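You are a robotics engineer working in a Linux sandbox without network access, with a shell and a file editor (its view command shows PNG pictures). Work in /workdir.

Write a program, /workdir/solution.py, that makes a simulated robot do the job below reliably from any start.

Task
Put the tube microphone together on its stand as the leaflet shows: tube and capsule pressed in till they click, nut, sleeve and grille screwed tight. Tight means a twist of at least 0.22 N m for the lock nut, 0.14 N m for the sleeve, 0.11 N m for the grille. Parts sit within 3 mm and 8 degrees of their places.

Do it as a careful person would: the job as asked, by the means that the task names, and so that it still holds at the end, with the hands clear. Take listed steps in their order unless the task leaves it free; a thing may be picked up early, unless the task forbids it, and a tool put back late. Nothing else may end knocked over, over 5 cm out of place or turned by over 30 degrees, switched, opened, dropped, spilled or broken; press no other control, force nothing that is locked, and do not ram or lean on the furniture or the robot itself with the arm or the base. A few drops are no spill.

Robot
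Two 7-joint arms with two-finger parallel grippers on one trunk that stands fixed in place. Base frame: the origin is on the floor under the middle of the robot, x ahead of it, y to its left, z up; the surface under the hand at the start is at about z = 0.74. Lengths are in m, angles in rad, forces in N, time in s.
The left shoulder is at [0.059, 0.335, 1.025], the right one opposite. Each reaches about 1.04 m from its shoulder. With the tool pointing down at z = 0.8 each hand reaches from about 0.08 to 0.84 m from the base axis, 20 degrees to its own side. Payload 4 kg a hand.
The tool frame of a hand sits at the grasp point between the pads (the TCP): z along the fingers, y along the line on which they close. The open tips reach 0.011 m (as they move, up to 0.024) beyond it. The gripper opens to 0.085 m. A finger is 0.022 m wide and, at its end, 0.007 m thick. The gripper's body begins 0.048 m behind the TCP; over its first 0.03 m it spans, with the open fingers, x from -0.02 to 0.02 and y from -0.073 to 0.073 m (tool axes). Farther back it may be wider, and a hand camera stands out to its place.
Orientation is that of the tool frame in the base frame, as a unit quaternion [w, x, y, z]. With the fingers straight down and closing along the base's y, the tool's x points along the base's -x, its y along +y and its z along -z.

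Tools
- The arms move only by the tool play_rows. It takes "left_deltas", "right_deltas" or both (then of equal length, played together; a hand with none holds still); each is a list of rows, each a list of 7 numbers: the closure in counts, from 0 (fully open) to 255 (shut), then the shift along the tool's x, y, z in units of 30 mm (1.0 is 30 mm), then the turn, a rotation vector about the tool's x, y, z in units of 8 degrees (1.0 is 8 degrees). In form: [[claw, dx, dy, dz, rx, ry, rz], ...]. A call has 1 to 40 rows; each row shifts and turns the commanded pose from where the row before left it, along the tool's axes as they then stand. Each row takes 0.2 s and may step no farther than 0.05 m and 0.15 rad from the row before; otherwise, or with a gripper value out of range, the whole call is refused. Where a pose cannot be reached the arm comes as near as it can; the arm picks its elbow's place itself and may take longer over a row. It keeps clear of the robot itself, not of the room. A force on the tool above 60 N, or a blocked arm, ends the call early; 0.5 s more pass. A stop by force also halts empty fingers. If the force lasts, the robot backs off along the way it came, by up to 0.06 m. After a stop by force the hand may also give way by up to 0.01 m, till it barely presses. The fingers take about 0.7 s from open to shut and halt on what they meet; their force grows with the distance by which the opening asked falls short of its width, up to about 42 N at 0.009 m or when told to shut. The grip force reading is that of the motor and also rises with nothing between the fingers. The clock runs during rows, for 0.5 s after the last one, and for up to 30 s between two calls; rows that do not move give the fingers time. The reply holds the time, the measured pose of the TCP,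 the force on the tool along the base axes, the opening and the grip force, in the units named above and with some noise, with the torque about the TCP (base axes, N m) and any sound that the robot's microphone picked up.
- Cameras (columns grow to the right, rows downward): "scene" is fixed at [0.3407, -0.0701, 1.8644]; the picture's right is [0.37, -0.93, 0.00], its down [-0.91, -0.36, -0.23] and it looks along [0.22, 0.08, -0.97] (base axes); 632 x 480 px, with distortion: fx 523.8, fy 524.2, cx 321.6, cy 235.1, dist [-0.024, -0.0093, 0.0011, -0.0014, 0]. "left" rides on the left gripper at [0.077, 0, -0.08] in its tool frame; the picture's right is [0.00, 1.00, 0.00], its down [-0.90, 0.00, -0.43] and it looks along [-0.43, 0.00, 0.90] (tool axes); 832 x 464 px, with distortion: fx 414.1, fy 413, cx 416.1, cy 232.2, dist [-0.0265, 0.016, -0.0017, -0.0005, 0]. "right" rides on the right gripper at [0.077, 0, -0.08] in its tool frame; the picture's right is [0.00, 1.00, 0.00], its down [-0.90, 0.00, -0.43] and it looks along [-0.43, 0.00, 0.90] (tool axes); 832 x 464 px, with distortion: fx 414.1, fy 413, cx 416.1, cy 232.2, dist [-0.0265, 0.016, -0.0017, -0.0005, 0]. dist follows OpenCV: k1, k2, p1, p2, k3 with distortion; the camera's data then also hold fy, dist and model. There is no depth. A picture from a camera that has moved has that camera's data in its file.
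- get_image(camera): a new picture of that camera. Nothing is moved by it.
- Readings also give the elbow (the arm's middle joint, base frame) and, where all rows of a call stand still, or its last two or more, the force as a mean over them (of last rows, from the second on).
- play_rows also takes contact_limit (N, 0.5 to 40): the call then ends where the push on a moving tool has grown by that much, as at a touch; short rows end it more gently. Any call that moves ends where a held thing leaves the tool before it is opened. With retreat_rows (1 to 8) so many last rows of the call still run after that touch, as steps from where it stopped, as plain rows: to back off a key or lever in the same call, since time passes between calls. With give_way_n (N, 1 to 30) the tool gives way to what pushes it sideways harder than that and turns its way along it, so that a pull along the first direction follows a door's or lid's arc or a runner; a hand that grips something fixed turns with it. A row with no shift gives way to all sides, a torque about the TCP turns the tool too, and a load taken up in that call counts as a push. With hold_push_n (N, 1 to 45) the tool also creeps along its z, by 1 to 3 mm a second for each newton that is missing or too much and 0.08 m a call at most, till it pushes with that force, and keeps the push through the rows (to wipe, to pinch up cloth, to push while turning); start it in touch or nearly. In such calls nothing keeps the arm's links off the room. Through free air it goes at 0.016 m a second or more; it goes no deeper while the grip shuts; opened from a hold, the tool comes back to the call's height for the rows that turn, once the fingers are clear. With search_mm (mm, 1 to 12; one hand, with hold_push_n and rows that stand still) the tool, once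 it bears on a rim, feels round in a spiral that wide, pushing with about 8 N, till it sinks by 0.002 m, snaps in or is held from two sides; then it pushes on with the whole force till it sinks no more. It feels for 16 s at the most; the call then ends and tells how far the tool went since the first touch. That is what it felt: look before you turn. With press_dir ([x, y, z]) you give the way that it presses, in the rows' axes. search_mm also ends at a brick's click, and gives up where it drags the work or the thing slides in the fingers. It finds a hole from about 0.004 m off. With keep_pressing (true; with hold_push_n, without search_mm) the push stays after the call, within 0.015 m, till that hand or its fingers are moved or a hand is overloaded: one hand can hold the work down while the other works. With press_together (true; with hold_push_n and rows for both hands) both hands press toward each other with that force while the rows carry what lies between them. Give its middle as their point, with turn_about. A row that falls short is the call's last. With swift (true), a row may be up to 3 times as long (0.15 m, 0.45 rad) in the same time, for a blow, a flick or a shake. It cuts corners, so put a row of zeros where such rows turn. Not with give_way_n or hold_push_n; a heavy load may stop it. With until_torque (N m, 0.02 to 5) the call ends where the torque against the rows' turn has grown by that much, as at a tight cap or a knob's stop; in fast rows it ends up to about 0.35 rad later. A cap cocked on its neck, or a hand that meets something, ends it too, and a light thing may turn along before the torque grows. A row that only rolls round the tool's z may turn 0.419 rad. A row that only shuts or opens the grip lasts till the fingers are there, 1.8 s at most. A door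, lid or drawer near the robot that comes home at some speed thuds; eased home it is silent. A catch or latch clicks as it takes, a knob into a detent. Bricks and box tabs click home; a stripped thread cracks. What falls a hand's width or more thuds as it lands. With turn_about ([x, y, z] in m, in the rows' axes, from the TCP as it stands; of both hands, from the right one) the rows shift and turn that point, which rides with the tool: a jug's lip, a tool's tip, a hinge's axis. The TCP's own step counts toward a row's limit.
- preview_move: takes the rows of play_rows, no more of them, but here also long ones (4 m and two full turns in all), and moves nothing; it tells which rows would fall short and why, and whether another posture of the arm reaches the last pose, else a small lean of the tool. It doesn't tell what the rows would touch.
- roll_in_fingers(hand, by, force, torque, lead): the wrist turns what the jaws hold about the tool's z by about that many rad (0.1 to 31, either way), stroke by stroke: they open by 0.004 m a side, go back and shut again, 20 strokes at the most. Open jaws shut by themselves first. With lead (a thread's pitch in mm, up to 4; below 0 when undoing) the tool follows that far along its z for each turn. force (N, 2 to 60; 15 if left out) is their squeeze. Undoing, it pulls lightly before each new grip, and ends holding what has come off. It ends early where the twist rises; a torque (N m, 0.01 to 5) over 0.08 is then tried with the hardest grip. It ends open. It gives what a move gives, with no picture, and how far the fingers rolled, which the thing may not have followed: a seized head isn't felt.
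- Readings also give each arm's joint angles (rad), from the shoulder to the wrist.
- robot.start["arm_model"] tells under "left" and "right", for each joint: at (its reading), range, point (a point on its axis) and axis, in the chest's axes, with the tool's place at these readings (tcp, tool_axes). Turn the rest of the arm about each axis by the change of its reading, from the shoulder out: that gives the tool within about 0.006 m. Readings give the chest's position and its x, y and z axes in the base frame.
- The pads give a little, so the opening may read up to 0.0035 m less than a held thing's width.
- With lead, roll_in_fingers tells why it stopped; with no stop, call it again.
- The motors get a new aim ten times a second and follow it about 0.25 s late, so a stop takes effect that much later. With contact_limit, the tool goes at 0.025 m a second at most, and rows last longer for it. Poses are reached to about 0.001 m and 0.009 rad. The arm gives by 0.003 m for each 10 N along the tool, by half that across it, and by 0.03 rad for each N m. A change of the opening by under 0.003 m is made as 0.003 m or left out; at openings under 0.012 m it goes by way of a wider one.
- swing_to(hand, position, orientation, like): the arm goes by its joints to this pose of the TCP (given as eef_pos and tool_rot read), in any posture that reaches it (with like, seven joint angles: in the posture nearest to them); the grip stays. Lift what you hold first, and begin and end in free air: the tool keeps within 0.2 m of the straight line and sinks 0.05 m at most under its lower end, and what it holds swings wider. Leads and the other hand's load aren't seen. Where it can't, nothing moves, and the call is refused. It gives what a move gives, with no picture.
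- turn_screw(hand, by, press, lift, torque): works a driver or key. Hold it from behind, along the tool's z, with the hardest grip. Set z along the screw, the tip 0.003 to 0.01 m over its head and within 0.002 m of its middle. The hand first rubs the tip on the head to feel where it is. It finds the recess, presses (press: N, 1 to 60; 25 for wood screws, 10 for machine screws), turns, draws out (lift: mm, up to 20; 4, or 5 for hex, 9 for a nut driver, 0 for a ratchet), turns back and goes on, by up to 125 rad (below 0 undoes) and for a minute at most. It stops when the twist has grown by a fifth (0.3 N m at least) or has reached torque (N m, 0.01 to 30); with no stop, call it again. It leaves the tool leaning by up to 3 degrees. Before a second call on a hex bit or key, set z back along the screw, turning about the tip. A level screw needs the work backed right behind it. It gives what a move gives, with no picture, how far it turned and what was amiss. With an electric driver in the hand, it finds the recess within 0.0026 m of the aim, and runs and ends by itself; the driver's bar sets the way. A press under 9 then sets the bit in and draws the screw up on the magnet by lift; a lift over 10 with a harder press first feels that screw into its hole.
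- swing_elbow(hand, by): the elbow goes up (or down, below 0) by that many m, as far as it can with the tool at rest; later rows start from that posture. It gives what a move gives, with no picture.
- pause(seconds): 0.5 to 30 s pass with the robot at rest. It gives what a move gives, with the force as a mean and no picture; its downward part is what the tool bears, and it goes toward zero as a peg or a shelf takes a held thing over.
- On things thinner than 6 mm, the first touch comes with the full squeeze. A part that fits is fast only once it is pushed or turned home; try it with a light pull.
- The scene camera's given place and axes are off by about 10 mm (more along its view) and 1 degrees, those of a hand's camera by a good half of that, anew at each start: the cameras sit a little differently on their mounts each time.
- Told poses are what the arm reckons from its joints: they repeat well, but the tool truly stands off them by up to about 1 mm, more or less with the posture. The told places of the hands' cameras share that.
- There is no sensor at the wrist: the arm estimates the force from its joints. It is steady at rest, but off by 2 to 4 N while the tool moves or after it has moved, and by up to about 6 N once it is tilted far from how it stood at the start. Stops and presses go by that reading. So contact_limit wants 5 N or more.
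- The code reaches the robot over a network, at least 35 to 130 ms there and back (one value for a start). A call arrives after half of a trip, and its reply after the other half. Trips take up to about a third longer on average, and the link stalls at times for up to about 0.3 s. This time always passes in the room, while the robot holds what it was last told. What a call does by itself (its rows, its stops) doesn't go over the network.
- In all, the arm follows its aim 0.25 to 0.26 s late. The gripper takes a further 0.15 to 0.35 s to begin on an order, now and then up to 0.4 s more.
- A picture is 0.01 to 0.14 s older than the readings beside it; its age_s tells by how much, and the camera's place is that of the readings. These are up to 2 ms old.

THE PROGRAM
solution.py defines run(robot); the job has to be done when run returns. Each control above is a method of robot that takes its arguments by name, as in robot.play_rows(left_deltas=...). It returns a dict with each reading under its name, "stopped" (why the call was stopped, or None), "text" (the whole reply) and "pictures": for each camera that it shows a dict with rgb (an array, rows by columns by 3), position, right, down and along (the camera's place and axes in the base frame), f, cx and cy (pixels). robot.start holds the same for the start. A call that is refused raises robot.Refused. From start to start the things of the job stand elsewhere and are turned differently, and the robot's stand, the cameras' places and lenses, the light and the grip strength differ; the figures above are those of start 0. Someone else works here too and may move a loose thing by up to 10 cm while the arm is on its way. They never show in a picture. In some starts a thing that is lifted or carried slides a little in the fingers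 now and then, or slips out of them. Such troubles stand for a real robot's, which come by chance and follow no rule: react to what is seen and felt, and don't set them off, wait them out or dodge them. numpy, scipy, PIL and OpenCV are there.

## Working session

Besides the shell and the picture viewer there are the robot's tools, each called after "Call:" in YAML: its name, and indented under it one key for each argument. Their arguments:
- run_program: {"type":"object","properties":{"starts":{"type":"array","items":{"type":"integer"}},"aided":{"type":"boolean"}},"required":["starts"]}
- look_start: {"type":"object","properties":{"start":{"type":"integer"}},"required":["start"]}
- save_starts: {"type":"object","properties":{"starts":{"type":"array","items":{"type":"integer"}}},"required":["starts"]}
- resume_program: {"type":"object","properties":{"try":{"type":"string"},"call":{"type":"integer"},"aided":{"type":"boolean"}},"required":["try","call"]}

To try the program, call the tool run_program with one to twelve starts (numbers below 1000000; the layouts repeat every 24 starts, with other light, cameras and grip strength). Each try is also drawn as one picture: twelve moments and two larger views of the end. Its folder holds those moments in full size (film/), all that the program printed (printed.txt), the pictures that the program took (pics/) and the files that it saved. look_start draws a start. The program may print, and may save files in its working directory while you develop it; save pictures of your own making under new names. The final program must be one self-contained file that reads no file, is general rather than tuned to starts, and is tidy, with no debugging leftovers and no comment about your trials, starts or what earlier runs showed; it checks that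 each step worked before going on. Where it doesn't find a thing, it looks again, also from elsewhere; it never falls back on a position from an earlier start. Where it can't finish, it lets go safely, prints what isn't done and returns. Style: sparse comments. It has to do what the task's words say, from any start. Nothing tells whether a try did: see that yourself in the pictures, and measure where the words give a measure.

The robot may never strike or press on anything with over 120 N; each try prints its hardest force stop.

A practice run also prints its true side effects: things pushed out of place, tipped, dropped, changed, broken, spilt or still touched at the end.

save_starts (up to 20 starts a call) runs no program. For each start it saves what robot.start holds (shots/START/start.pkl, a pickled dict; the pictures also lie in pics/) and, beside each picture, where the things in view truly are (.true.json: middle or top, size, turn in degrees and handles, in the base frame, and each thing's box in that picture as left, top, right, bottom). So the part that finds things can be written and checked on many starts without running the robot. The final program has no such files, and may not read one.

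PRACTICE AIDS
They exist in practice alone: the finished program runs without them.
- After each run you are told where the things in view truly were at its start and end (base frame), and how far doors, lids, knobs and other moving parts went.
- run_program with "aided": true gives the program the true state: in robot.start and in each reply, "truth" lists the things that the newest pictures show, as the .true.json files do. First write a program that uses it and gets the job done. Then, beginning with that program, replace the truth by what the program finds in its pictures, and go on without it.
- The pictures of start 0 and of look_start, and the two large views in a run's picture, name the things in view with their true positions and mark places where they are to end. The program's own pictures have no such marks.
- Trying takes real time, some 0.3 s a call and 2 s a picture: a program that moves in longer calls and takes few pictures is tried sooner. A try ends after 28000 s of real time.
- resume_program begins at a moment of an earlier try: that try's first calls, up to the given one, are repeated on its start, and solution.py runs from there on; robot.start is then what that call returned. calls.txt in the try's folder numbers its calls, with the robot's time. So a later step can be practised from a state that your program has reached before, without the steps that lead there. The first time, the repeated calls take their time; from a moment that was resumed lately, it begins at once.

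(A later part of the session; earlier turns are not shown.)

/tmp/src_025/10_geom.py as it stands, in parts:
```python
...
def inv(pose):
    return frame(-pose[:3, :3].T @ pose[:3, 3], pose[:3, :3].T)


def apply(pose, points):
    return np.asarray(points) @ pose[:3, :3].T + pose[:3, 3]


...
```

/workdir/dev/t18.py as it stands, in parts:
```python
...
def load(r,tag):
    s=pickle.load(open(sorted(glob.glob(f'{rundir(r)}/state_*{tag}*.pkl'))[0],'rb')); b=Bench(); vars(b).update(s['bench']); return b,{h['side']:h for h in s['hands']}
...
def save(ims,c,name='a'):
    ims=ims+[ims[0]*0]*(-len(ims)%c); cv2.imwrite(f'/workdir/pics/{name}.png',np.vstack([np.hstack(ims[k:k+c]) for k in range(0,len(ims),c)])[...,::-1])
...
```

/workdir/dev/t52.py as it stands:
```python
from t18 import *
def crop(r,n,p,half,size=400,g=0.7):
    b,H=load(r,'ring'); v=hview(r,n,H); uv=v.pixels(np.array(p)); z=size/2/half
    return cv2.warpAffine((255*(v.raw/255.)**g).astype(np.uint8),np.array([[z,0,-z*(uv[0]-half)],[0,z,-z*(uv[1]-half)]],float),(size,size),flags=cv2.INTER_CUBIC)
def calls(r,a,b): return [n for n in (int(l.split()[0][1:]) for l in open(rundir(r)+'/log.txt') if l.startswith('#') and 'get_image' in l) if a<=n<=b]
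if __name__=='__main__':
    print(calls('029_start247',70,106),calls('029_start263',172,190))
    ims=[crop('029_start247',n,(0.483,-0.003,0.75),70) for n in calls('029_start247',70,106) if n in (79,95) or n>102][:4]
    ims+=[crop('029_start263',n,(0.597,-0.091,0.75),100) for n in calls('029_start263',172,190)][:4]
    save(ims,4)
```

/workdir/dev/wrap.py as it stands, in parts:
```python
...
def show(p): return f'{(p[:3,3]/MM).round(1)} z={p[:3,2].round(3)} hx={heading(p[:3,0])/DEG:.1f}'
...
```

Call:
run_program:
  starts: [259,261,262,264,265,267]
  aided: true

```text
start 259: the program ran to its end; ended at 1431 s after 334 calls; force stops 0; side effects: none; picture: runs/033_start259/film.png
truly, at the start (base frame, m): stand base middle [0.646, 0.127, 0.768], turned -174.0 degrees; rubber ring middle [0.388, 0.156, 0.745], turned -134.0 degrees; shock mount middle [0.686, 0.33, 0.751], turned -99.0 degrees; microphone body middle [0.708, 0.526, 0.763], turned -109.0 degrees; pop filter middle [0.7, -0.13, 0.851], turned -90.0 degrees; lock nut middle [0.655, 0.459, 0.749], turned -117.0 degrees; vacuum tube middle [0.462, 0.014, 0.75], turned 120.0 degrees; sleeve middle [0.598, -0.254, 0.763], turned -140.0 degrees; capsule middle [0.529, -0.069, 0.752], turned -27.0 degrees; grille middle [0.432, 0.228, 0.763], turned 0.0 degrees; parts holder middle [0.63, -0.13, 0.752], turned -90.0 degrees
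truly, at the end (base frame, m): stand base middle [0.646, 0.127, 0.768], turned -174.0 degrees; rubber ring middle [0.645, 0.14, 0.771], turned -94.0 degrees; shock mount middle [0.687, 0.219, 0.768], turned -115.0 degrees; microphone body middle [0.708, 0.526, 0.763], turned -109.0 degrees; pop filter middle [0.7, -0.13, 0.851], turned -90.0 degrees; lock nut middle [0.655, 0.459, 0.749], turned -117.0 degrees; vacuum tube middle [0.462, 0.014, 0.75], turned 120.0 degrees; sleeve middle [0.598, -0.254, 0.763], turned -140.0 degrees; capsule middle [0.529, -0.069, 0.752], turned -27.0 degrees; grille middle [0.432, 0.228, 0.763], turned 0.0 degrees; parts holder middle [0.63, -0.13, 0.752], turned -90.0 degrees
ring: test drop; trying again
mount: test drop; trying again
mount: the left arm was stopped: stopped (left hand): the held thing left the tool; the commanded pose is now the measured one; trying again
mount: the mount was not found; trying again
mount: the mount was not found; trying again
mount: the mount was not found; trying again
mount: the mount was not found; trying again
ABORTED
calls 334 real 3087s

start 261: the program ran to its end; ended at 1253 s after 426 calls; force stops 0; side effects: mc tube on the floor; picture: runs/033_start261/film.png
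truly, at the start (base frame, m): stand base middle [0.489, 0.108, 0.768], turned -98.0 degrees; rubber ring middle [0.646, 0.142, 0.745], turned -135.0 degrees; shock mount middle [0.711, 0.309, 0.751], turned 11.0 degrees; microphone body middle [0.585, 0.406, 0.763], turned 62.0 degrees; pop filter middle [0.758, -0.163, 0.851], turned -101.0 degrees; lock nut middle [0.666, 0.5, 0.749], turned -85.0 degrees; vacuum tube middle [0.517, -0.109, 0.75], turned -18.0 degrees; sleeve middle [0.75, 0.007, 0.763], turned -179.0 degrees; capsule middle [0.515, -0.046, 0.752], turned -15.0 degrees; grille middle [0.767, -0.276, 0.763], turned 51.0 degrees; parts holder middle [0.689, -0.15, 0.752], turned -101.0 degrees
truly, at the end (base frame, m): stand base middle [0.49, 0.108, 0.768], turned -98.0 degrees; shock mount middle [0.492, 0.108, 0.787], turned -98.0 degrees; microphone body middle [0.476, 0.111, 0.803], turned -157.0 degrees; pop filter middle [0.758, -0.163, 0.851], turned -101.0 degrees; lock nut middle [0.541, 0.101, 0.797], turned -74.0 degrees; sleeve middle [0.75, 0.007, 0.763], turned -179.0 degrees; capsule middle [0.515, -0.046, 0.752], turned -15.0 degrees; grille middle [0.767, -0.276, 0.763], turned 51.0 degrees; microphone leaflet middle [0.926, 0.086, 0.873], turned -89.0 degrees; parts holder middle [0.689, -0.15, 0.752], turned -101.0 degrees
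ring: test drop; trying again
mount: test drop; trying again
nut: test drop; trying again
body: test drop; trying again
tube: test drop; trying again
tube: it is not where it was; trying again
tube: no way to grip it; trying again
tube: no way to grip it; trying again
tube: no way to grip it; trying again
tube: no way to grip it; trying again
ABORTED
calls 426 real 1430s

start 262: the program ran to its end; ended at 587 s after 197 calls; force stops 0; side effects: none; picture: runs/033_start262/film.png
truly, at the start (base frame, m): stand base middle [0.7, 0.07, 0.768], turned -82.0 degrees; rubber ring middle [0.588, 0.216, 0.745], turned 178.0 degrees; shock mount middle [0.539, 0.39, 0.751], turned -120.0 degrees; microphone body middle [0.703, 0.356, 0.763], turned 47.0 degrees; pop filter middle [0.73, -0.177, 0.851], turned -84.0 degrees; lock nut middle [0.68, 0.435, 0.749], turned 179.0 degrees; vacuum tube middle [0.582, -0.129, 0.751], turned 79.0 degrees; sleeve middle [0.488, -0.016, 0.763], turned -14.0 degrees; capsule middle [0.672, -0.266, 0.752], turned -106.0 degrees; grille middle [0.513, 0.173, 0.763], turned -136.0 degrees; parts holder middle [0.661, -0.185, 0.752], turned -84.0 degrees
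truly, at the end (base frame, m): stand base middle [0.7, 0.07, 0.768], turned -82.0 degrees; shock mount middle [0.703, 0.071, 0.787], turned -82.0 degrees; microphone body middle [0.703, 0.356, 0.763], turned 47.0 degrees; pop filter middle [0.73, -0.177, 0.851], turned -84.0 degrees; lock nut middle [0.68, 0.435, 0.749], turned 179.0 degrees; vacuum tube middle [0.582, -0.129, 0.751], turned 79.0 degrees; sleeve middle [0.488, -0.016, 0.763], turned -14.0 degrees; capsule middle [0.672, -0.266, 0.752], turned -106.0 degrees; grille middle [0.513, 0.173, 0.763], turned -136.0 degrees; microphone leaflet middle [0.927, 0.116, 0.873], turned -91.0 degrees
ring: test drop; trying again
mount: test drop; trying again
nut: it is not where it was; trying again
nut: it is not where it was; trying again
nut: it is not where it was; trying again
nut: it is not where it was; trying again
nut: it is not where it was; trying again
nut: it is not where it was; trying again
ABORTED
calls 197 real 761s

start 264: the program ran to its end; ended at 1035 s after 344 calls; force stops 0; side effects: none; picture: runs/033_start264/film.png
truly, at the start (base frame, m): stand base middle [0.68, 0.024, 0.768], turned 169.0 degrees; rubber ring middle [0.588, 0.287, 0.745], turned -42.0 degrees; shock mount middle [0.707, 0.333, 0.751], turned -118.0 degrees; microphone body middle [0.872, 0.446, 0.763], turned 77.0 degrees; pop filter middle [0.763, -0.168, 0.851], turned -94.0 degrees; lock nut middle [0.572, 0.17, 0.749], turned 61.0 degrees; vacuum tube middle [0.52, -0.154, 0.75], turned 16.0 degrees; sleeve middle [0.694, -0.308, 0.763], turned 126.0 degrees; capsule middle [0.541, -0.2, 0.752], turned -109.0 degrees; grille middle [0.524, 0.059, 0.763], turned 101.0 degrees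; parts holder middle [0.694, -0.163, 0.752], turned -94.0 degrees
truly, at the end (base frame, m): stand base middle [0.635, 0.02, 0.768], turned 159.0 degrees; shock mount middle [0.63, 0.019, 0.787], turned 164.0 degrees; microphone body middle [0.872, 0.446, 0.763], turned 77.0 degrees; pop filter middle [0.763, -0.168, 0.851], turned -94.0 degrees; lock nut middle [0.572, -0.007, 0.769], turned -57.0 degrees; vacuum tube middle [0.52, -0.154, 0.75], turned 16.0 degrees; sleeve middle [0.694, -0.308, 0.763], turned 126.0 degrees; capsule middle [0.541, -0.2, 0.752], turned -109.0 degrees; grille middle [0.511, 0.056, 0.763], turned -169.0 degrees; parts holder middle [0.694, -0.163, 0.752], turned -94.0 degrees; microphone leaflet middle [0.934, 0.095, 0.873], turned -90.0 degrees
ring: test drop; trying again
mount: test drop; trying again
nut: test drop; trying again
nut: no place to put it down; trying again
nut: the hand cannot bring it to its seat; trying again
nut: the base is not where it was; trying again
nut: it is not on its seat; trying again
nut: it is not where it was; trying again
ABORTED
calls 344 real 1276s

start 265: the program ran to its end; ended at 2231 s after 788 calls; force stops 0; side effects: mc capsule on the floor; picture: runs/033_start265/film.png
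truly, at the start (base frame, m): stand base middle [0.695, 0.138, 0.768], turned 81.0 degrees; rubber ring middle [0.55, 0.178, 0.745], turned 110.0 degrees; shock mount middle [0.786, 0.406, 0.751], turned -6.0 degrees; microphone body middle [0.472, 0.329, 0.763], turned -135.0 degrees; pop filter middle [0.752, -0.197, 0.851], turned -94.0 degrees; lock nut middle [0.641, 0.37, 0.749], turned 136.0 degrees; vacuum tube middle [0.673, -0.065, 0.75], turned 106.0 degrees; sleeve middle [0.523, -0.025, 0.763], turned -100.0 degrees; capsule middle [0.691, -0.128, 0.752], turned -175.0 degrees; grille middle [0.516, -0.161, 0.763], turned 160.0 degrees; parts holder middle [0.683, -0.192, 0.752], turned -94.0 degrees
truly, at the end (base frame, m): 
ring: the fingers did not shut on it; trying again
ring: test drop; trying again
mount: test drop; trying again
nut: it could not be lifted: stopped in row 7 (left hand): the held thing left the tool; the commanded pose is now the measured one; trying again
nut: test drop; trying again
body: test drop; trying again
tube: no way to grip it; trying again
tube: test drop; trying again
sleeve: test drop; trying again
capsule: test drop; trying again
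capsule: the capsule was not found; trying again
capsule: the capsule was not found; trying again
capsule: the capsule was not found; trying again
capsule: the capsule was not found; trying again
capsule: the capsule was not found; trying again
ABORTED
calls 787 real 2128s

start 267: the program ran to its end; ended at 758 s after 246 calls; force stops 0; side effects: mc body is still touched; picture: runs/033_start267/film.png
truly, at the start (base frame, m): stand base middle [0.686, 0.169, 0.768], turned -75.0 degrees; rubber ring middle [0.523, 0.139, 0.745], turned -86.0 degrees; shock mount middle [0.72, 0.38, 0.751], turned 72.0 degrees; microphone body middle [0.55, 0.329, 0.763], turned 99.0 degrees; pop filter middle [0.774, -0.084, 0.851], turned -80.0 degrees; lock nut middle [0.51, 0.203, 0.749], turned -56.0 degrees; vacuum tube middle [0.629, 0.018, 0.75], turned 45.0 degrees; sleeve middle [0.429, 0.057, 0.763], turned -38.0 degrees; capsule middle [0.528, 0.095, 0.752], turned -177.0 degrees; grille middle [0.644, -0.249, 0.763], turned -39.0 degrees
truly, at the end (base frame, m): stand base middle [0.686, 0.169, 0.768], turned -75.0 degrees; shock mount middle [0.689, 0.17, 0.787], turned -75.0 degrees; microphone body middle [0.574, 0.284, 0.933], turned 71.0 degrees; pop filter middle [0.774, -0.084, 0.851], turned -80.0 degrees; lock nut middle [0.737, 0.183, 0.797], turned 39.0 degrees; vacuum tube middle [0.629, 0.018, 0.75], turned 45.0 degrees; sleeve middle [0.429, 0.057, 0.763], turned -38.0 degrees; capsule middle [0.528, 0.095, 0.752], turned -177.0 degrees; grille middle [0.644, -0.249, 0.763], turned -39.0 degrees; microphone leaflet middle [0.934, 0.145, 0.873], turned -90.0 degrees
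ring: test drop; trying again
mount: test drop; trying again
nut: test drop; trying again
body: test drop; trying again
body: no place to put it down; trying again
body: the hand cannot bring it to its seat; trying again
body: the hand cannot bring it to its seat; trying again
body: the hand cannot bring it to its seat; trying again
body: the hand cannot bring it to its seat; trying again
ABORTED
calls 246 real 1076s
```

```bash
cd /workdir; for d in runs/033*; do echo "## $d"; grep -E "^  (DROP|TRUTH|FOUND|RECOVER|plan.*SHIFT)" $d/log.txt | grep -v "test drop" | sed -E 's/ hx=.*//; s/ +/ /g; s/yaw -?[0-9.]+ //' | cut -c1-95 | awk '!(/TRUTH found/ && 0)' | uniq | grep -v "TRUTH found" | sed -E 's/ \[0\.7[0-9]*, 0\.[0-9]*\]$//; s/^ DROP (\w+) (\w+).*/\n\1 \2:/; s/^ TRUTH dropped \w+/ true/; s/^ FOUND \w+ False/ | found/; s/^ RECOVER/ | R/' | tr -d '\n' | sed -E 's/(ring|mount|nut|body|tube|sleeve|capsule|grille|filter) (table|disc):/\n&/g' | cut -c1-420; echo; done
```

```text
## runs/033_start259

ring disc: true [0.583, 0.146, 0.761] tilt 0 | found [0.583 0.147 0.761] tilt 1
mount table: true [0.681, 0.328, 0.751] tilt 0 | found [0.665 0.329 0.753] tilt 0 | R the left arm was stopped: stopped (left hand): the held thing left the tool; the comma | R the mount was not found | R the mount was not found | R the mount was not found | R the mount was not found

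## runs/033_start261

ring table: true [0.594, 0.122, 0.753] tilt 90 | found [0.595 0.123 0.753] tilt 90 plan ring 2.2 left ('ends', -1) SHIFT open 34 4s plan ring 1.9 left ('ends', -1) SHIFT open 34 3s plan ring 1.7 left ('ends', -1) SHIFT open 34 2s
mount table: true [0.689, 0.29, 0.751] tilt 0 | found [0.69 0.275 0.753] tilt 0
nut table: true [0.596, 0.38, 0.754] tilt 87 | found [0.597 0.381 0.753] tilt 88
body table: true [0.549, 0.221, 0.763] tilt 90 | found [0.55 0.222 0.763] tilt 90
tube disc: true [0.32, 0.435, 0.011] tilt 90 [-0.004, 0.025] | found [ 0.854 -0.057 0.769] tilt 17 | R it is not where it was | found [0.835 0.273 0.75 ] tilt 92 | R no way to grip it | found [0.829 0.205 0.75 ] tilt 90 plan tube 4.6 left ('ends', -1) SHIFT open 81 1s | R no way to grip it | found [0.837 0.244 0.756] tilt 122 | R no way to grip it | found [0.822 0.139 0.75 ] tilt 90 plan tube 2.4 left ('ends', 1) SHI

## runs/033_start262

ring disc: true [0.738, 0.126, 0.761] tilt 0 | found [0.738 0.125 0.761] tilt 1
mount table: true [0.59, 0.293, 0.751] tilt 0 | found [0.574 0.297 0.753] tilt 0 | R it is not where it was | found [0.679 0.435 0.749] tilt 0 | R it is not where it was | found [0.679 0.434 0.749] tilt 0 | R it is not where it was | found [0.679 0.435 0.749] tilt 0 | R it is not where it was | found [0.679 0.434 0.749] tilt 0 | R it is not where it was | found [0.679 0.434 0.749] tilt 0 | R it is not where it was

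## runs/033_start264

ring disc: true [0.625, -0.003, 0.761] tilt 0 | found [ 0.624 -0.002 0.762] tilt 1
mount table: true [0.699, 0.234, 0.751] tilt 0 | found [0.691 0.249 0.752] tilt 0
nut table: true unseen | found [0.464 0.133 0.749] tilt 180 plan nut 1.6 left (60, 0) SHIFT open 52 2s plan nut 1.1 left (60, 0) SHIFT open 52 1s | R no place to put it down | R the hand cannot bring it to its seat | found [0.453 0.052 0.749] tilt 0 | R the base is not where it was | R it is not on its seat | found [ 0.572 -0.006 0.77 ] tilt 82 plan nut 2.2 right (90, 0) SHIFT open 52 2s | R it is not where it was

## runs/033_start265
 | R the fingers did not shut on it
ring table: true [0.553, 0.158, 0.745] tilt 180 | found [0.552 0.158 0.745] tilt 0
mount table: true [0.79, 0.357, 0.751] tilt 0 | found [0.796 0.342 0.753] tilt 0 | R it could not be lifted: stopped in row 7 (left hand): the held thing left the tool; th | found [0.649 0.387 0.754] tilt 90
nut table: true [0.588, 0.191, 0.754] tilt 85 | found [0.587 0.191 0.754] tilt 86
body table: true [0.485, 0.444, 0.763] tilt 90 | found [0.485 0.443 0.763] tilt 90 | R no way to grip it | found [ 0.672 -0.065 0.751] tilt 90
tube table: true [0.564, 0.012, 0.751] tilt 90 | found [0.563 0.012 0.751] tilt 90 plan tube 0.9 left ('ends', -1) SHIFT open 81 2s plan tube 0.3 left ('ends', -1) SHIFT open 81 2s
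sleeve disc: true [0.567, -0.121, 0.763] tilt 90 | found [ 0.566 -0.121 0.763] tilt 90 plan capsule 1.4 right ('ends', -1) SHIFT open 53 1s plan capsule 0.5 right ('ends', -1) SHIFT open 53 1s
capsule disc: true unseen | R the capsule was not found | R the capsule was not found | R the capsule was not found | R the capsule was not found | R the capsule was not found

## runs/033_start267

ring disc: true [0.669, 0.106, 0.761] tilt 0 | found [0.669 0.107 0.762] tilt 1
mount table: true [0.708, 0.333, 0.751] tilt 0 | found [0.719 0.323 0.754] tilt 0
nut disc: true [0.583, 0.108, 0.749] tilt 0 | found [0.583 0.109 0.749] tilt 0
body disc: true [0.577, 0.283, 0.763] tilt 180 | found [0.576 0.284 0.763] tilt 180 plan body 1.6 left (45, 0) SHIFT open 70 1s plan body 0.9 left (45, 0) SHIFT open 70 1s | R no place to put it down | R the hand cannot bring it to its seat
```

```bash
cd /workdir; awk '/== nut/{f=1} f' runs/033_start262/log.txt | grep -vE "swing_to|pause|TRUTH|get_image (scene|right)" | cut -c1-150 | head -22; awk '/== mount/{f=1} f' runs/033_start259/log.txt | grep -vE "pause|TRUTH|get_image" | grep -A14 "left the tool" | cut -c1-150 | head -18; awk '/== tube/{f=1} f' runs/033_start265/log.txt | grep -vE "swing_to|pause|TRUTH|get_image" | cut -c1-150 | head -20
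```

```text
  == nut real 609s
  plan nut 1.0 left (-20, 0) direct open 52 2s
#130 play_rows 1 rows claw 99 sum [0. 0. 0. 0. 0. 0.] t=401.0 pos=[0.6758, 0.0737, 0.8607] F=[-1.3, 0.6, -0.7] T=[-0.01, -0.14, -0.04] w=0.0521 g=0.2
#132 get_image left
  hunt nut False sup 0.00 col 0.00 NO
  spot nut [679.3 434.7 740. ] z=[0. 0. 1.] hx=0.0 moved [0.9 1.1 0. ] 0.0 sup 0.27 col 0.11 NO [0.27]
  RECOVER it is not where it was
#133 play_rows 3 rows claw 99 sum [-0.01 -0.01 -1.66 -0.   -0.03 -0.02] contact_limit=15 t=408.6 pos=[0.6788, 0.3845, 0.8917] F=[0.7, 0.7, -1.8] T=[0.
  == nut real 617s
#136 get_image left
#138 get_image left
  hunt nut [679.  434.8 739.9] z=[0. 0. 1.] hx=-0.0 sup 0.46 col 0.97
#140 get_image left
#142 get_image left
  hunt nut [678.9 434.5 740.2] z=[ 0. -0.  1.] hx=-0.0 sup 0.36 col 0.77
  slanted [678.8 434.7 740.3] z=[ 0.008 -0.007  1.   ] hx=120.1 sup 0.39 col 0.77
  FOUND nut False [0.679 0.435 0.749] tilt 0
  plan nut 0.9 left (-20, 0) direct open 52 1s
#145 get_image left
  hunt nut False sup 0.00 col 0.00 NO
  spot nut [679.5 434.4 740.2] z=[ 0. -0.  1.] hx=0.0 moved [ 0.6 -0.2  0. ] 0.0 sup 0.31 col 0.02 NO [0.31]
  RECOVER it is not where it was
#119 swing_to left t=372.3 pos=[0.658, 0.2025, 0.8793] F=[1.8, -1.8, 0.6] T=[0.1, 0.18, -0.12] w=0.0411 g=0.1 | ['stopped (left hand): the held thing 
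  RECOVER the left arm was stopped: stopped (left hand): the held thing left the tool; the commanded pose is now the measured one
#120 play_rows 1 rows claw 72 sum [0. 0. 0. 0. 0. 0.] t=373.6 pos=[0.6582, 0.2072, 0.878] F=[1.7, -0.4, 0.0] T=[0.04, 0.1, -0.04] w=0.0612 g=0.1
#121 play_rows 3 rows claw 72 sum [ 0.    0.   -1.67  0.    0.    0.  ] contact_limit=15 t=376.2 pos=[0.6581, 0.207, 0.9283] F=[1.2, 0.3, -0.8] T=[-0.
  == mount real 685s
#123 swing_to left t=378.6 pos=[0.6859, 0.2187, 0.9954] F=[-0.2, 0.1, -0.2] T=[-0.06, -0.08, -0.03] w=0.0612 g=0.0
#125 swing_to left t=389.2 pos=[0.6214, 0.2205, 0.9944] F=[0.7, -0.1, -0.9] T=[-0.02, 0.07, -0.15] w=0.0612 g=0.1
  hunt mount [671.1 226.5 755.4] z=[0.039 0.057 0.998] hx=-27.9 sup 0.07 col 0.71 NO
#127 swing_to left t=434.8 pos=[0.4192, 0.4194, 1.0401] F=[1.1, -0.6, 0.4] T=[0.1, -0.01, -0.05] w=0.0612 g=0.1
#129 swing_to left t=437.8 pos=[0.6393, 0.4194, 1.0397] F=[1.6, 0.7, -0.5] T=[-0.13, 0.19, -0.1] w=0.0612 g=0.0
#131 swing_to left t=452.6 pos=[0.6205, 0.1627, 1.0271] F=[2.6, 0.7, 0.3] T=[-0.08, 0.53, -0.07] w=0.0612 g=0.0
#132 swing_to left t=454.6 pos=[0.6197, 0.1389, 1.0399] F=[1.3, 1.2, -0.2] T=[-0.15, 0.21, -0.09] w=0.0612 g=0.0
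#134 swing_to left t=457.9 pos=[0.2693, 0.5194, 1.1] F=[1.9, -0.5, -0.6] T=[0.25, 0.39, -0.08] w=0.0612 g=0.1
#135 swing_to right t=467.3 pos=[0.4156, 0.0576, 1.044] F=[-0.5, -0.2, -1.6] T=[-0.07, -0.22, -0.09] w=0.0851 g=0.0
#136 swing_to right t=468.3 pos=[0.4007, 0.0803, 1.0396] F=[-1.3, -0.2, -0.6] T=[0.19, -0.25, 0.06] w=0.0851 g=0.1
#138 swing_to right t=472.4 pos=[0.4206, -0.2198, 1.0397] F=[0.1, -0.3, -1.0] T=[0.19, 0.03, -0.13] w=0.0851 g=0.0
  == tube real 1108s
  hunt tube [831.3 -13.2 750.5] z=[ 0.102  0.995 -0.   ] hx=83.6 sup 0.15 col 0.93
  spot tube [844.6 108.4 750.5] z=[ 0.025  1.    -0.   ] hx=89.4 moved [10.  8.  0.] 6.3 sup 0.33 col 0.96 [0.33, 0.13]
  tube way kept [844.6 104.9 750.5] z=[ 0.025  1.    -0.   ] hx=89.4
  RECOVER no way to grip it
#290 play_rows 3 rows claw 75 sum [ 0.01  0.01 -1.67  0.03 -0.02 -0.  ] contact_limit=15 t=888.0 pos=[0.8012, 0.1303, 0.869] F=[2.9, 2.2, -0.7] T=[-0.
  == tube real 1126s
  hunt tube [680.  -93.1 750.5] z=[-0.278  0.961 -0.   ] hx=101.8 sup 0.42 col 0.86
  hunt tube [680.  -92.8 750.8] z=[-0.267  0.964 -0.   ] hx=106.1 sup 0.48 col 0.88
  slanted [679.9 -92.8 751.1] z=[-0.265  0.964 -0.005] hx=-75.8 sup 0.50 col 0.88
  FOUND tube False [ 0.672 -0.065  0.751] tilt 90
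  hunt tube [ 828.1 -107.1  750.5] z=[ 0.105  0.995 -0.   ] hx=86.7 sup 0.32 col 0.89
  spot tube [679.9 -92.5 750.8] z=[-0.276  0.961 -0.   ] hx=110.2 moved [-0.1  0.3 -0. ] 0.5 sup 0.32 col 0.93 [0.32, 0.27]
  tube way kept [680.  -93.  750.8] z=[-0.276  0.961 -0.   ] hx=110.2
  plan tube 0.6 left (75, 0) direct open 45 0s
#306 play_rows 1 rows claw 120 sum [0. 0. 0. 0. 0. 0.] t=960.6 pos=[0.6756, -0.0429, 0.8216] F=[1.1, 0.9, -0.7] T=[-0.3, 0.27, -0.06] w=0.0448 g=0.1
  hunt tube [679.9 -93.  750.5] z=[-0.269  0.963 -0.   ] hx=106.5 sup 0.54 col 0.87
  spot tube [679.9 -92.7 750.8] z=[-0.27   0.963 -0.   ] hx=107.0 moved [-0.1  0.3  0. ] 0.4 sup 0.54 col 0.87 [0.54]
  spot capsule [ 675.8 -130.1  752. ] z=[0.998 0.067 0.   ] hx=-178.3 moved [-1.5  1.3  0. ] 4.0 sup 0.27 col 0.93 [0.27]
  plan tube -0.2 left (75, 0) direct open 45 0s
```

```bash
cd /workdir/dev; cat > t60.py <<'E'
from t52 import *
b,H=load('033_start265','tube'); L=b.poses['leaflet']; print(show(L),apply(inv(L),np.array([[.8446,.1084,.75],[.8313,-.0132,.75],[.828,-.107,.75]])))
b,H=load('033_start261','tube'); L=b.poses['leaflet']; print(apply(inv(L),np.array([[.835,.273,.75],[.829,.205,.75],[.822,.139,.75]])))
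r='033_start259'; ims=[crop(r,n,(0.687,0.219,0.768),110,400) for n in (124,126,133)]
r='033_start265'; n=[n for n in calls(r,280,290)][-1]; ims+=[crop(r,n,(0.845,0.13,0.75),200,400)]
save(ims,4)
E
python3 t60.py; cd ..; grep -E "TRUTH found mount" runs/033_start259/log.txt | tail -1; sed -n '/#112 /,/#119 /p' runs/033_start259/log.txt | cut -c1-170
```

```text
[836.05  53.14 739.96] z=[-0. -0.  1.] hx=-1.8 [[ 0.0068  0.0555  0.01  ]
 [-0.0027 -0.0665  0.01  ]
 [-0.0031 -0.1603  0.01  ]]
[[ 0.0049  0.1891  0.0097]
 [-0.0024  0.1213  0.0097]
 [-0.0106  0.0554  0.0097]]
  TRUTH found mount [0.687, 0.219, 0.768] yaw -115.0 tilt 30 [0.724, 0.812]
#112 get_image left
  hunt mount [665.3 329.3 740.4] z=[0. 0. 1.] hx=-0.5 sup 0.43 col 0.94
  spot mount [665.4 329.3 740.8] z=[0. 0. 1.] hx=-0.4 moved [0.1 0.7 0.2] 0.1 sup 0.43 col 0.93 [0.43]
  plan mount -0.2 left (0, 0) direct open 77 0s
#113 swing_to left t=361.4 pos=[0.6654, 0.3284, 0.854] F=[0.7, 0.1, 0.4] T=[-0.08, 0.0, -0.04] w=0.0772 g=0.2
#114 play_rows 3 rows claw 24 sum [0.   0.   1.33 0.   0.   0.  ] contact_limit=10 t=363.5 pos=[0.6652, 0.3289, 0.8141] F=[0.6, -0.4, 2.2] T=[-0.02, 0.17, -0.07] w=0.0772
#115 get_image left
  spot mount [665.1 329.2 740.8] z=[0. 0. 1.] hx=-0.3 moved [-0.3 -0.2  0. ] 0.1 sup 0.37 col 0.97 [0.37]
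#116 play_rows 4 rows claw 24 sum [-0.01 -0.01  1.33  0.    0.   -0.01] contact_limit=8 t=366.1 pos=[0.6645, 0.3279, 0.7745] F=[1.6, -0.9, 0.3] T=[0.14, 0.06, 0.03] w=0.0
#117 play_rows 1 rows claw 132 sum [0. 0. 0. 0. 0. 0.] t=367.4 pos=[0.6642, 0.3279, 0.7747] F=[1.3, 0.0, 0.3] T=[0.05, 0.08, -0.1] w=0.0539 g=42.7
#118 play_rows 7 rows claw 132 sum [-0.02 -0.01 -1.68 -0.    0.   -0.02] contact_limit=30 t=370.0 pos=[0.6637, 0.3277, 0.8248] F=[1.0, -1.1, 0.1] T=[0.22, 0.02, -0.19] w=
#119 swing_to left t=372.3 pos=[0.658, 0.2025, 0.8793] F=[1.8, -1.8, 0.6] T=[0.1, 0.18, -0.12] w=0.0411 g=0.1 | ['stopped (left hand): the held thing left the tool; the c
```

View /workdir/pics/a.png

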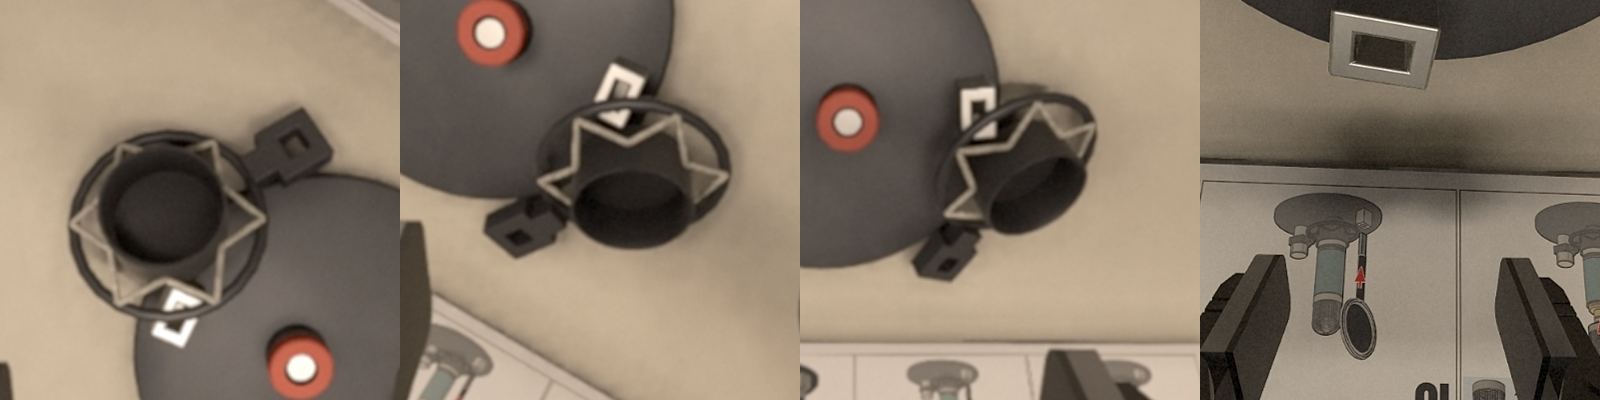

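```bash
cd /workdir; awk '/no place to put/{f=1} f' runs/033_start264/log.txt | grep -vE "pause|TRUTH|get_image" | sed -E 's/ T=\[[^]]*\]//; s/ +/ /g; s/sum \[[^]]*\]//; s/ hx=[-0-9.]+//' | cut -c1-165 | head -64
```

```text
 RECOVER no place to put it down
#166 play_rows 2 rows claw 207  contact_limit=15 t=482.4 pos=[0.4703, 0.1449, 0.846] F=[-1.4, 2.9, -4.0] w=0.0275 g=36.3
 == nut real 813s
 RECOVER the hand cannot bring it to its seat
#168 play_rows 2 rows claw 207  contact_limit=15 t=484.5 pos=[0.47, 0.1449, 0.8637] F=[-1.2, 3.4, -2.8] w=0.0165 g=0.1 | ['heard: thud', 'stopped in row 2 (left hand
#169 play_rows 1 rows claw 147  t=485.7 pos=[0.47, 0.1449, 0.8638] F=[-1.2, 3.5, -2.7] w=0.0363 g=0.1
#170 play_rows 3 rows claw 147  contact_limit=15 t=488.3 pos=[0.4922, 0.1827, 0.889] F=[-0.1, 3.1, -2.4] w=0.0363 g=0.1
 == nut real 817s
#172 swing_to left t=491.3 pos=[0.4875, 0.2401, 0.9779] F=[1.2, 2.3, -0.9] w=0.0363 g=0.0
#174 swing_to left t=502.9 pos=[0.4567, 0.0923, 0.9501] F=[-0.3, 0.0, -1.5] w=0.0363 g=0.1
#175 swing_to left t=505.3 pos=[0.4521, 0.0497, 0.9781] F=[-0.9, -0.2, -2.1] w=0.0363 g=0.1
 hunt nut [464.5 130.6 757.9] z=[-0. 0. -1.] sup 0.58 col 0.97
#177 swing_to left t=511.6 pos=[0.4259, 0.0623, 0.8135] F=[-0.8, 0.0, -2.1] w=0.0363 g=0.1
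#179 swing_to left t=522.5 pos=[0.4431, 0.093, 0.8409] F=[-0.3, -0.6, 0.7] w=0.0363 g=0.2
 hunt nut [453. 51.9 757.9] z=[-0. -0. -1.] sup 0.23 col 0.92
 slanted [464.5 130. 742.8] z=[-0.045 -0.032 0.998] sup 0.26 col 0.43
 FOUND nut False [0.453 0.052 0.749] tilt 0
 plan nut 1.0 left (-10, 0) direct open 52 1s
#184 play_rows 1 rows claw 99  t=529.0 pos=[0.4432, 0.0931, 0.8409] F=[-0.5, -0.4, 0.8] w=0.0524 g=0.1
#185 swing_to left t=530.4 pos=[0.4442, 0.0363, 0.8479] F=[0.1, -0.2, 0.2] w=0.0524 g=0.1
 hunt nut [451.8 51. 740. ] z=[-0. -0. 1.] sup 0.25 col 0.78
 spot nut [451.9 51. 740. ] z=[0. 0. 1.] moved [-1.1 -0.9 0. ] 0.0 sup 0.25 col 0.78 [0.25]
 spot grille [530.4 31.9 762.7] z=[-0.2 0.98 0. ] moved [ 0.3 0.1 -0. ] 0.5 sup 0.44 col 0.94 [0.44]
 plan nut 0.4 left (-10, 0) direct open 52 1s
#187 play_rows 2 rows claw 99  contact_limit=10 t=533.4 pos=[0.4473, 0.042, 0.8084] F=[-0.6, 0.1, 0.4] w=0.0524 g=0.0
 spot nut [452. 51.3 740. ] z=[-0. 0. 1.] moved [0.1 0.3 0. ] 0.0 sup 0.18 col 0.90 [0.18]
#189 play_rows 5 rows claw 99  contact_limit=8 t=535.8 pos=[0.4501, 0.0484, 0.7686] F=[-0.5, 0.2, -1.2] w=0.0524 g=0.0
#190 play_rows 1 rows claw 99  contact_limit=10 t=536.5 pos=[0.4504, 0.0482, 0.7695] F=[-0.2, 0.1, -1.1] w=0.0524 g=0.0
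#191 play_rows 1 rows claw 207  t=537.9 pos=[0.4504, 0.0482, 0.7696] F=[-0.3, 0.2, -0.9] w=0.0268 g=34.7
#192 play_rows 7 rows claw 207  contact_limit=30 t=540.4 pos=[0.4508, 0.0482, 0.8196] F=[2.2, 0.5, -1.8] w=0.0268 g=34.7
#193 swing_to left t=545.0 pos=[0.6356, 0.0605, 0.9364] F=[-0.3, 0.2, -0.6] w=0.0268 g=34.8
#194 swing_to left t=546.0 pos=[0.6469, 0.0615, 0.9434] F=[0.6, 1.2, -1.5] w=0.0268 g=34.6
 held nut slid [-1.1 0. -0.1] turned [-0. -3.8 0. ] sup [0.29 0.33]
 base moved [0.5 0. 0.3] 0.12 sup [0.43 0.47] 
#196 swing_to left t=548.1 pos=[0.6689, -0.0278, 0.8662] F=[-0.5, 0.5, -1.6] w=0.0268 g=35.1
 held nut slid [ 0.1 -0.2 -0.2] turned [ 0. -0. 0.] sup [0.36 0.35]
 base moved [-0.6 0.1 0.2] -0.07 sup [0.32 0.37] 
#198 play_rows 3 rows claw 207  contact_limit=10 t=550.4 pos=[0.6679, -0.0269, 0.838] F=[0.0, -0.7, -1.9] w=0.0268 g=34.4
 held nut slid [ 0.1 0.1 -0.1] turned [-0. 0. -0.] sup [0.35 0.24]
 base moved [-0.1 -0.1 0.2] 0.07 sup [0.31 0.36] 
#200 play_rows 1 rows claw 207  contact_limit=10 t=552.1 pos=[0.6679, -0.0271, 0.8286] F=[-0.1, -2.1, -1.2] w=0.0268 g=34.8
#201 play_rows 12 rows claw 207  contact_limit=6 t=554.2 pos=[0.6683, -0.027, 0.8264] F=[0.0, -1.7, -0.7] w=0.0268 g=34.5 | ["stopped in row 7 (left hand): the force
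 lowered nut 8.1
#202 play_rows 1 rows claw 129  t=555.3 pos=[0.6683, -0.027, 0.8263] F=[0.2, -2.1, -1.1] w=0.0416 g=0.0
#203 play_rows 3 rows claw 129  contact_limit=10 t=557.9 pos=[0.6619, -0.0272, 0.8761] F=[0.6, -1.2, -0.9] w=0.0416 g=0.0
 seated nut [-0.1 -0.3 7.7] z=[ 0. -0.001 1. ] sup 0.21 col 0.76 1 False
#205 play_rows 1 rows claw 135  t=560.2 pos=[0.2705, -0.52, 1.0994] F=[0.5, -1.3, 0.8] w=0.04 g=0.1
#206 swing_to left t=563.8 pos=[0.3411, 0.519, 1.0981] F=[0.5, -0.7, -1.1] w=0.0416 g=0.0
#207 swing_to left t=565.0 pos=[0.2702, 0.5189, 1.1001] F=[0.3, 0.9, -1.5] w=0.0416 g=0.1
#208 swing_to right t=568.7 pos=[0.6792, -0.092, 0.9002] F=[1.1, -1.2, -0.3] w=0.04 g=0.0
#209 swing_to right t=569.7 pos=[0.6698, -0.0251, 0.8677] F=[0.1, -2.5, 1.1] w=0.04 g=0.0
 base moved [-1. 0.5 0.3] 0.0 sup [0.36 0.41] 
#211 play_rows 5 rows claw 135  contact_limit=8 t=572.7 pos=[0.6693, -0.0244, 0.8174] F=[0.8, -1.7, 0.4] w=0.04 g=0.0
#212 play_rows 1 rows claw 135  contact_limit=10 t=573.4 pos=[0.6693, -0.0247, 0.8176] F=[0.9, -1.8, 0.4] w=0.04 g=0.1
#213 play_rows 33 rows claw 135  hold_push_n=5 press_dir=[-0.0, -0.0, 1.0] until_torque=0.6 t=591.4 pos=[0.6693, -0.0259, 0.8172] F=[1.0, -2.5, -0.7] w=0.0405 g=0.0
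 stroke 0 [37.1 0.4 5. 0.6] -> 4.89 0
#214 play_rows 33 rows claw 135  hold_push_n=5 press_dir=[-0.0, -0.0, 1.0] until_torque=0.6 t=609.3 pos=[0.6694, -0.0258, 0.8165] F=[0.8, -1.4, 0.1] w=0.0396 g=0.1
 stroke 0 [32.21 0.4 5. 0.6 ] -> 4.89 0
#215 play_rows 1 rows claw 135  contact_limit=10 t=610.0 pos=[0.669, -0.0243, 0.8182] F=[2.0, -1.8, -0.3] w=0.0396 g=0.1
#216 play_rows 1 rows claw 135  contact_limit=10 t=610.9 pos=[0.6684, -0.0257, 0.8168] F=[0.2, -2.7, 0.1] w=0.0396 g=0.0
#217 play_rows 1 rows claw 135  contact_limit=10 t=611.7 pos=[0.6688, -0.0254, 0.8162] F=[0.7, -2.3, 0.1] w=0.0396 g=0.1
#218 play_rows 1 rows claw 135  contact_limit=10 t=612.4 pos=[0.6692, -0.0253, 0.817] F=[0.8, -2.4, -0.6] w=0.0396 g=0.0
#219 play_rows 33 rows claw 135  hold_push_n=5 press_dir=[-0.0, -0.0, 1.0] until_torque=0.6 t=630.2 pos=[0.6691, -0.0257, 0.8175] F=[1.0, -1.9, -0.2] w=0.0405 g=0.0
 stroke 0 [27.33 0.4 5. 0.6 ] -> 4.89 0
```

```bash
cd /workdir; wc -l src/*.py; ls dev | head -100; ls runs | tail -20
```

```text
   130 src/10_geom.py
   187 src/20_shapes.py
   251 src/30_vision.py
   189 src/35_find.py
   381 src/40_arm.py
   345 src/50_plan.py
   283 src/55_scout.py
   449 src/60_job.py
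  2215 total
ba0.py
ba1.py
base0.py
build.py
cfg.py
chaos.py
common.py
dims.py
e1.py
e2.py
e3.py
exp1.py
exp2.py
exp3.py
exp4.py
exp5.py
exp6.py
exp7.py
fitdims.py
found_100.pkl
found_101.pkl
found_102.pkl
found_103.pkl
found_104.pkl
found_105.pkl
found_106.pkl
found_107.pkl
found_108.pkl
found_109.pkl
found_110.pkl
found_111.pkl
found_112.pkl
found_113.pkl
found_114.pkl
found_115.pkl
found_116.pkl
found_117.pkl
found_118.pkl
found_119.pkl
found_120.pkl
found_121.pkl
found_122.pkl
found_123.pkl
full.py
kin0.py
lg.py
mont.py
names.py
ov.py
ovs.py
prof.py
rect.py
seeds.py
strips.pkl
sub.py
sum.sh
sv.py
sv_truth.pkl
t1.py
t10.py
t11.py
t12.py
t13.py
t14.py
t15.py
t16.py
t17.py
t18.py
t19.py
t2.py
t20.py
t21.py
t22.py
t23.py
t24.py
t25.py
t26.py
t27.py
t28.py
t29.py
t3.py
t30.py
t31.py
t32.py
t33.py
t34.py
t35.py
t36.py
t37.py
t38.py
t39.py
t4.py
t40.py
t41.py
t5.py
t50.py
t51.py
t52.py
t53.py
t54.py
030_start310
030_start311
031_start241
031_start243
031_start244
031_start248
031_start249
031_start266
032_start250
032_start251
032_start253
032_start255
032_start257
032_start272
033_start259
033_start261
033_start262
033_start264
033_start265
033_start267
```

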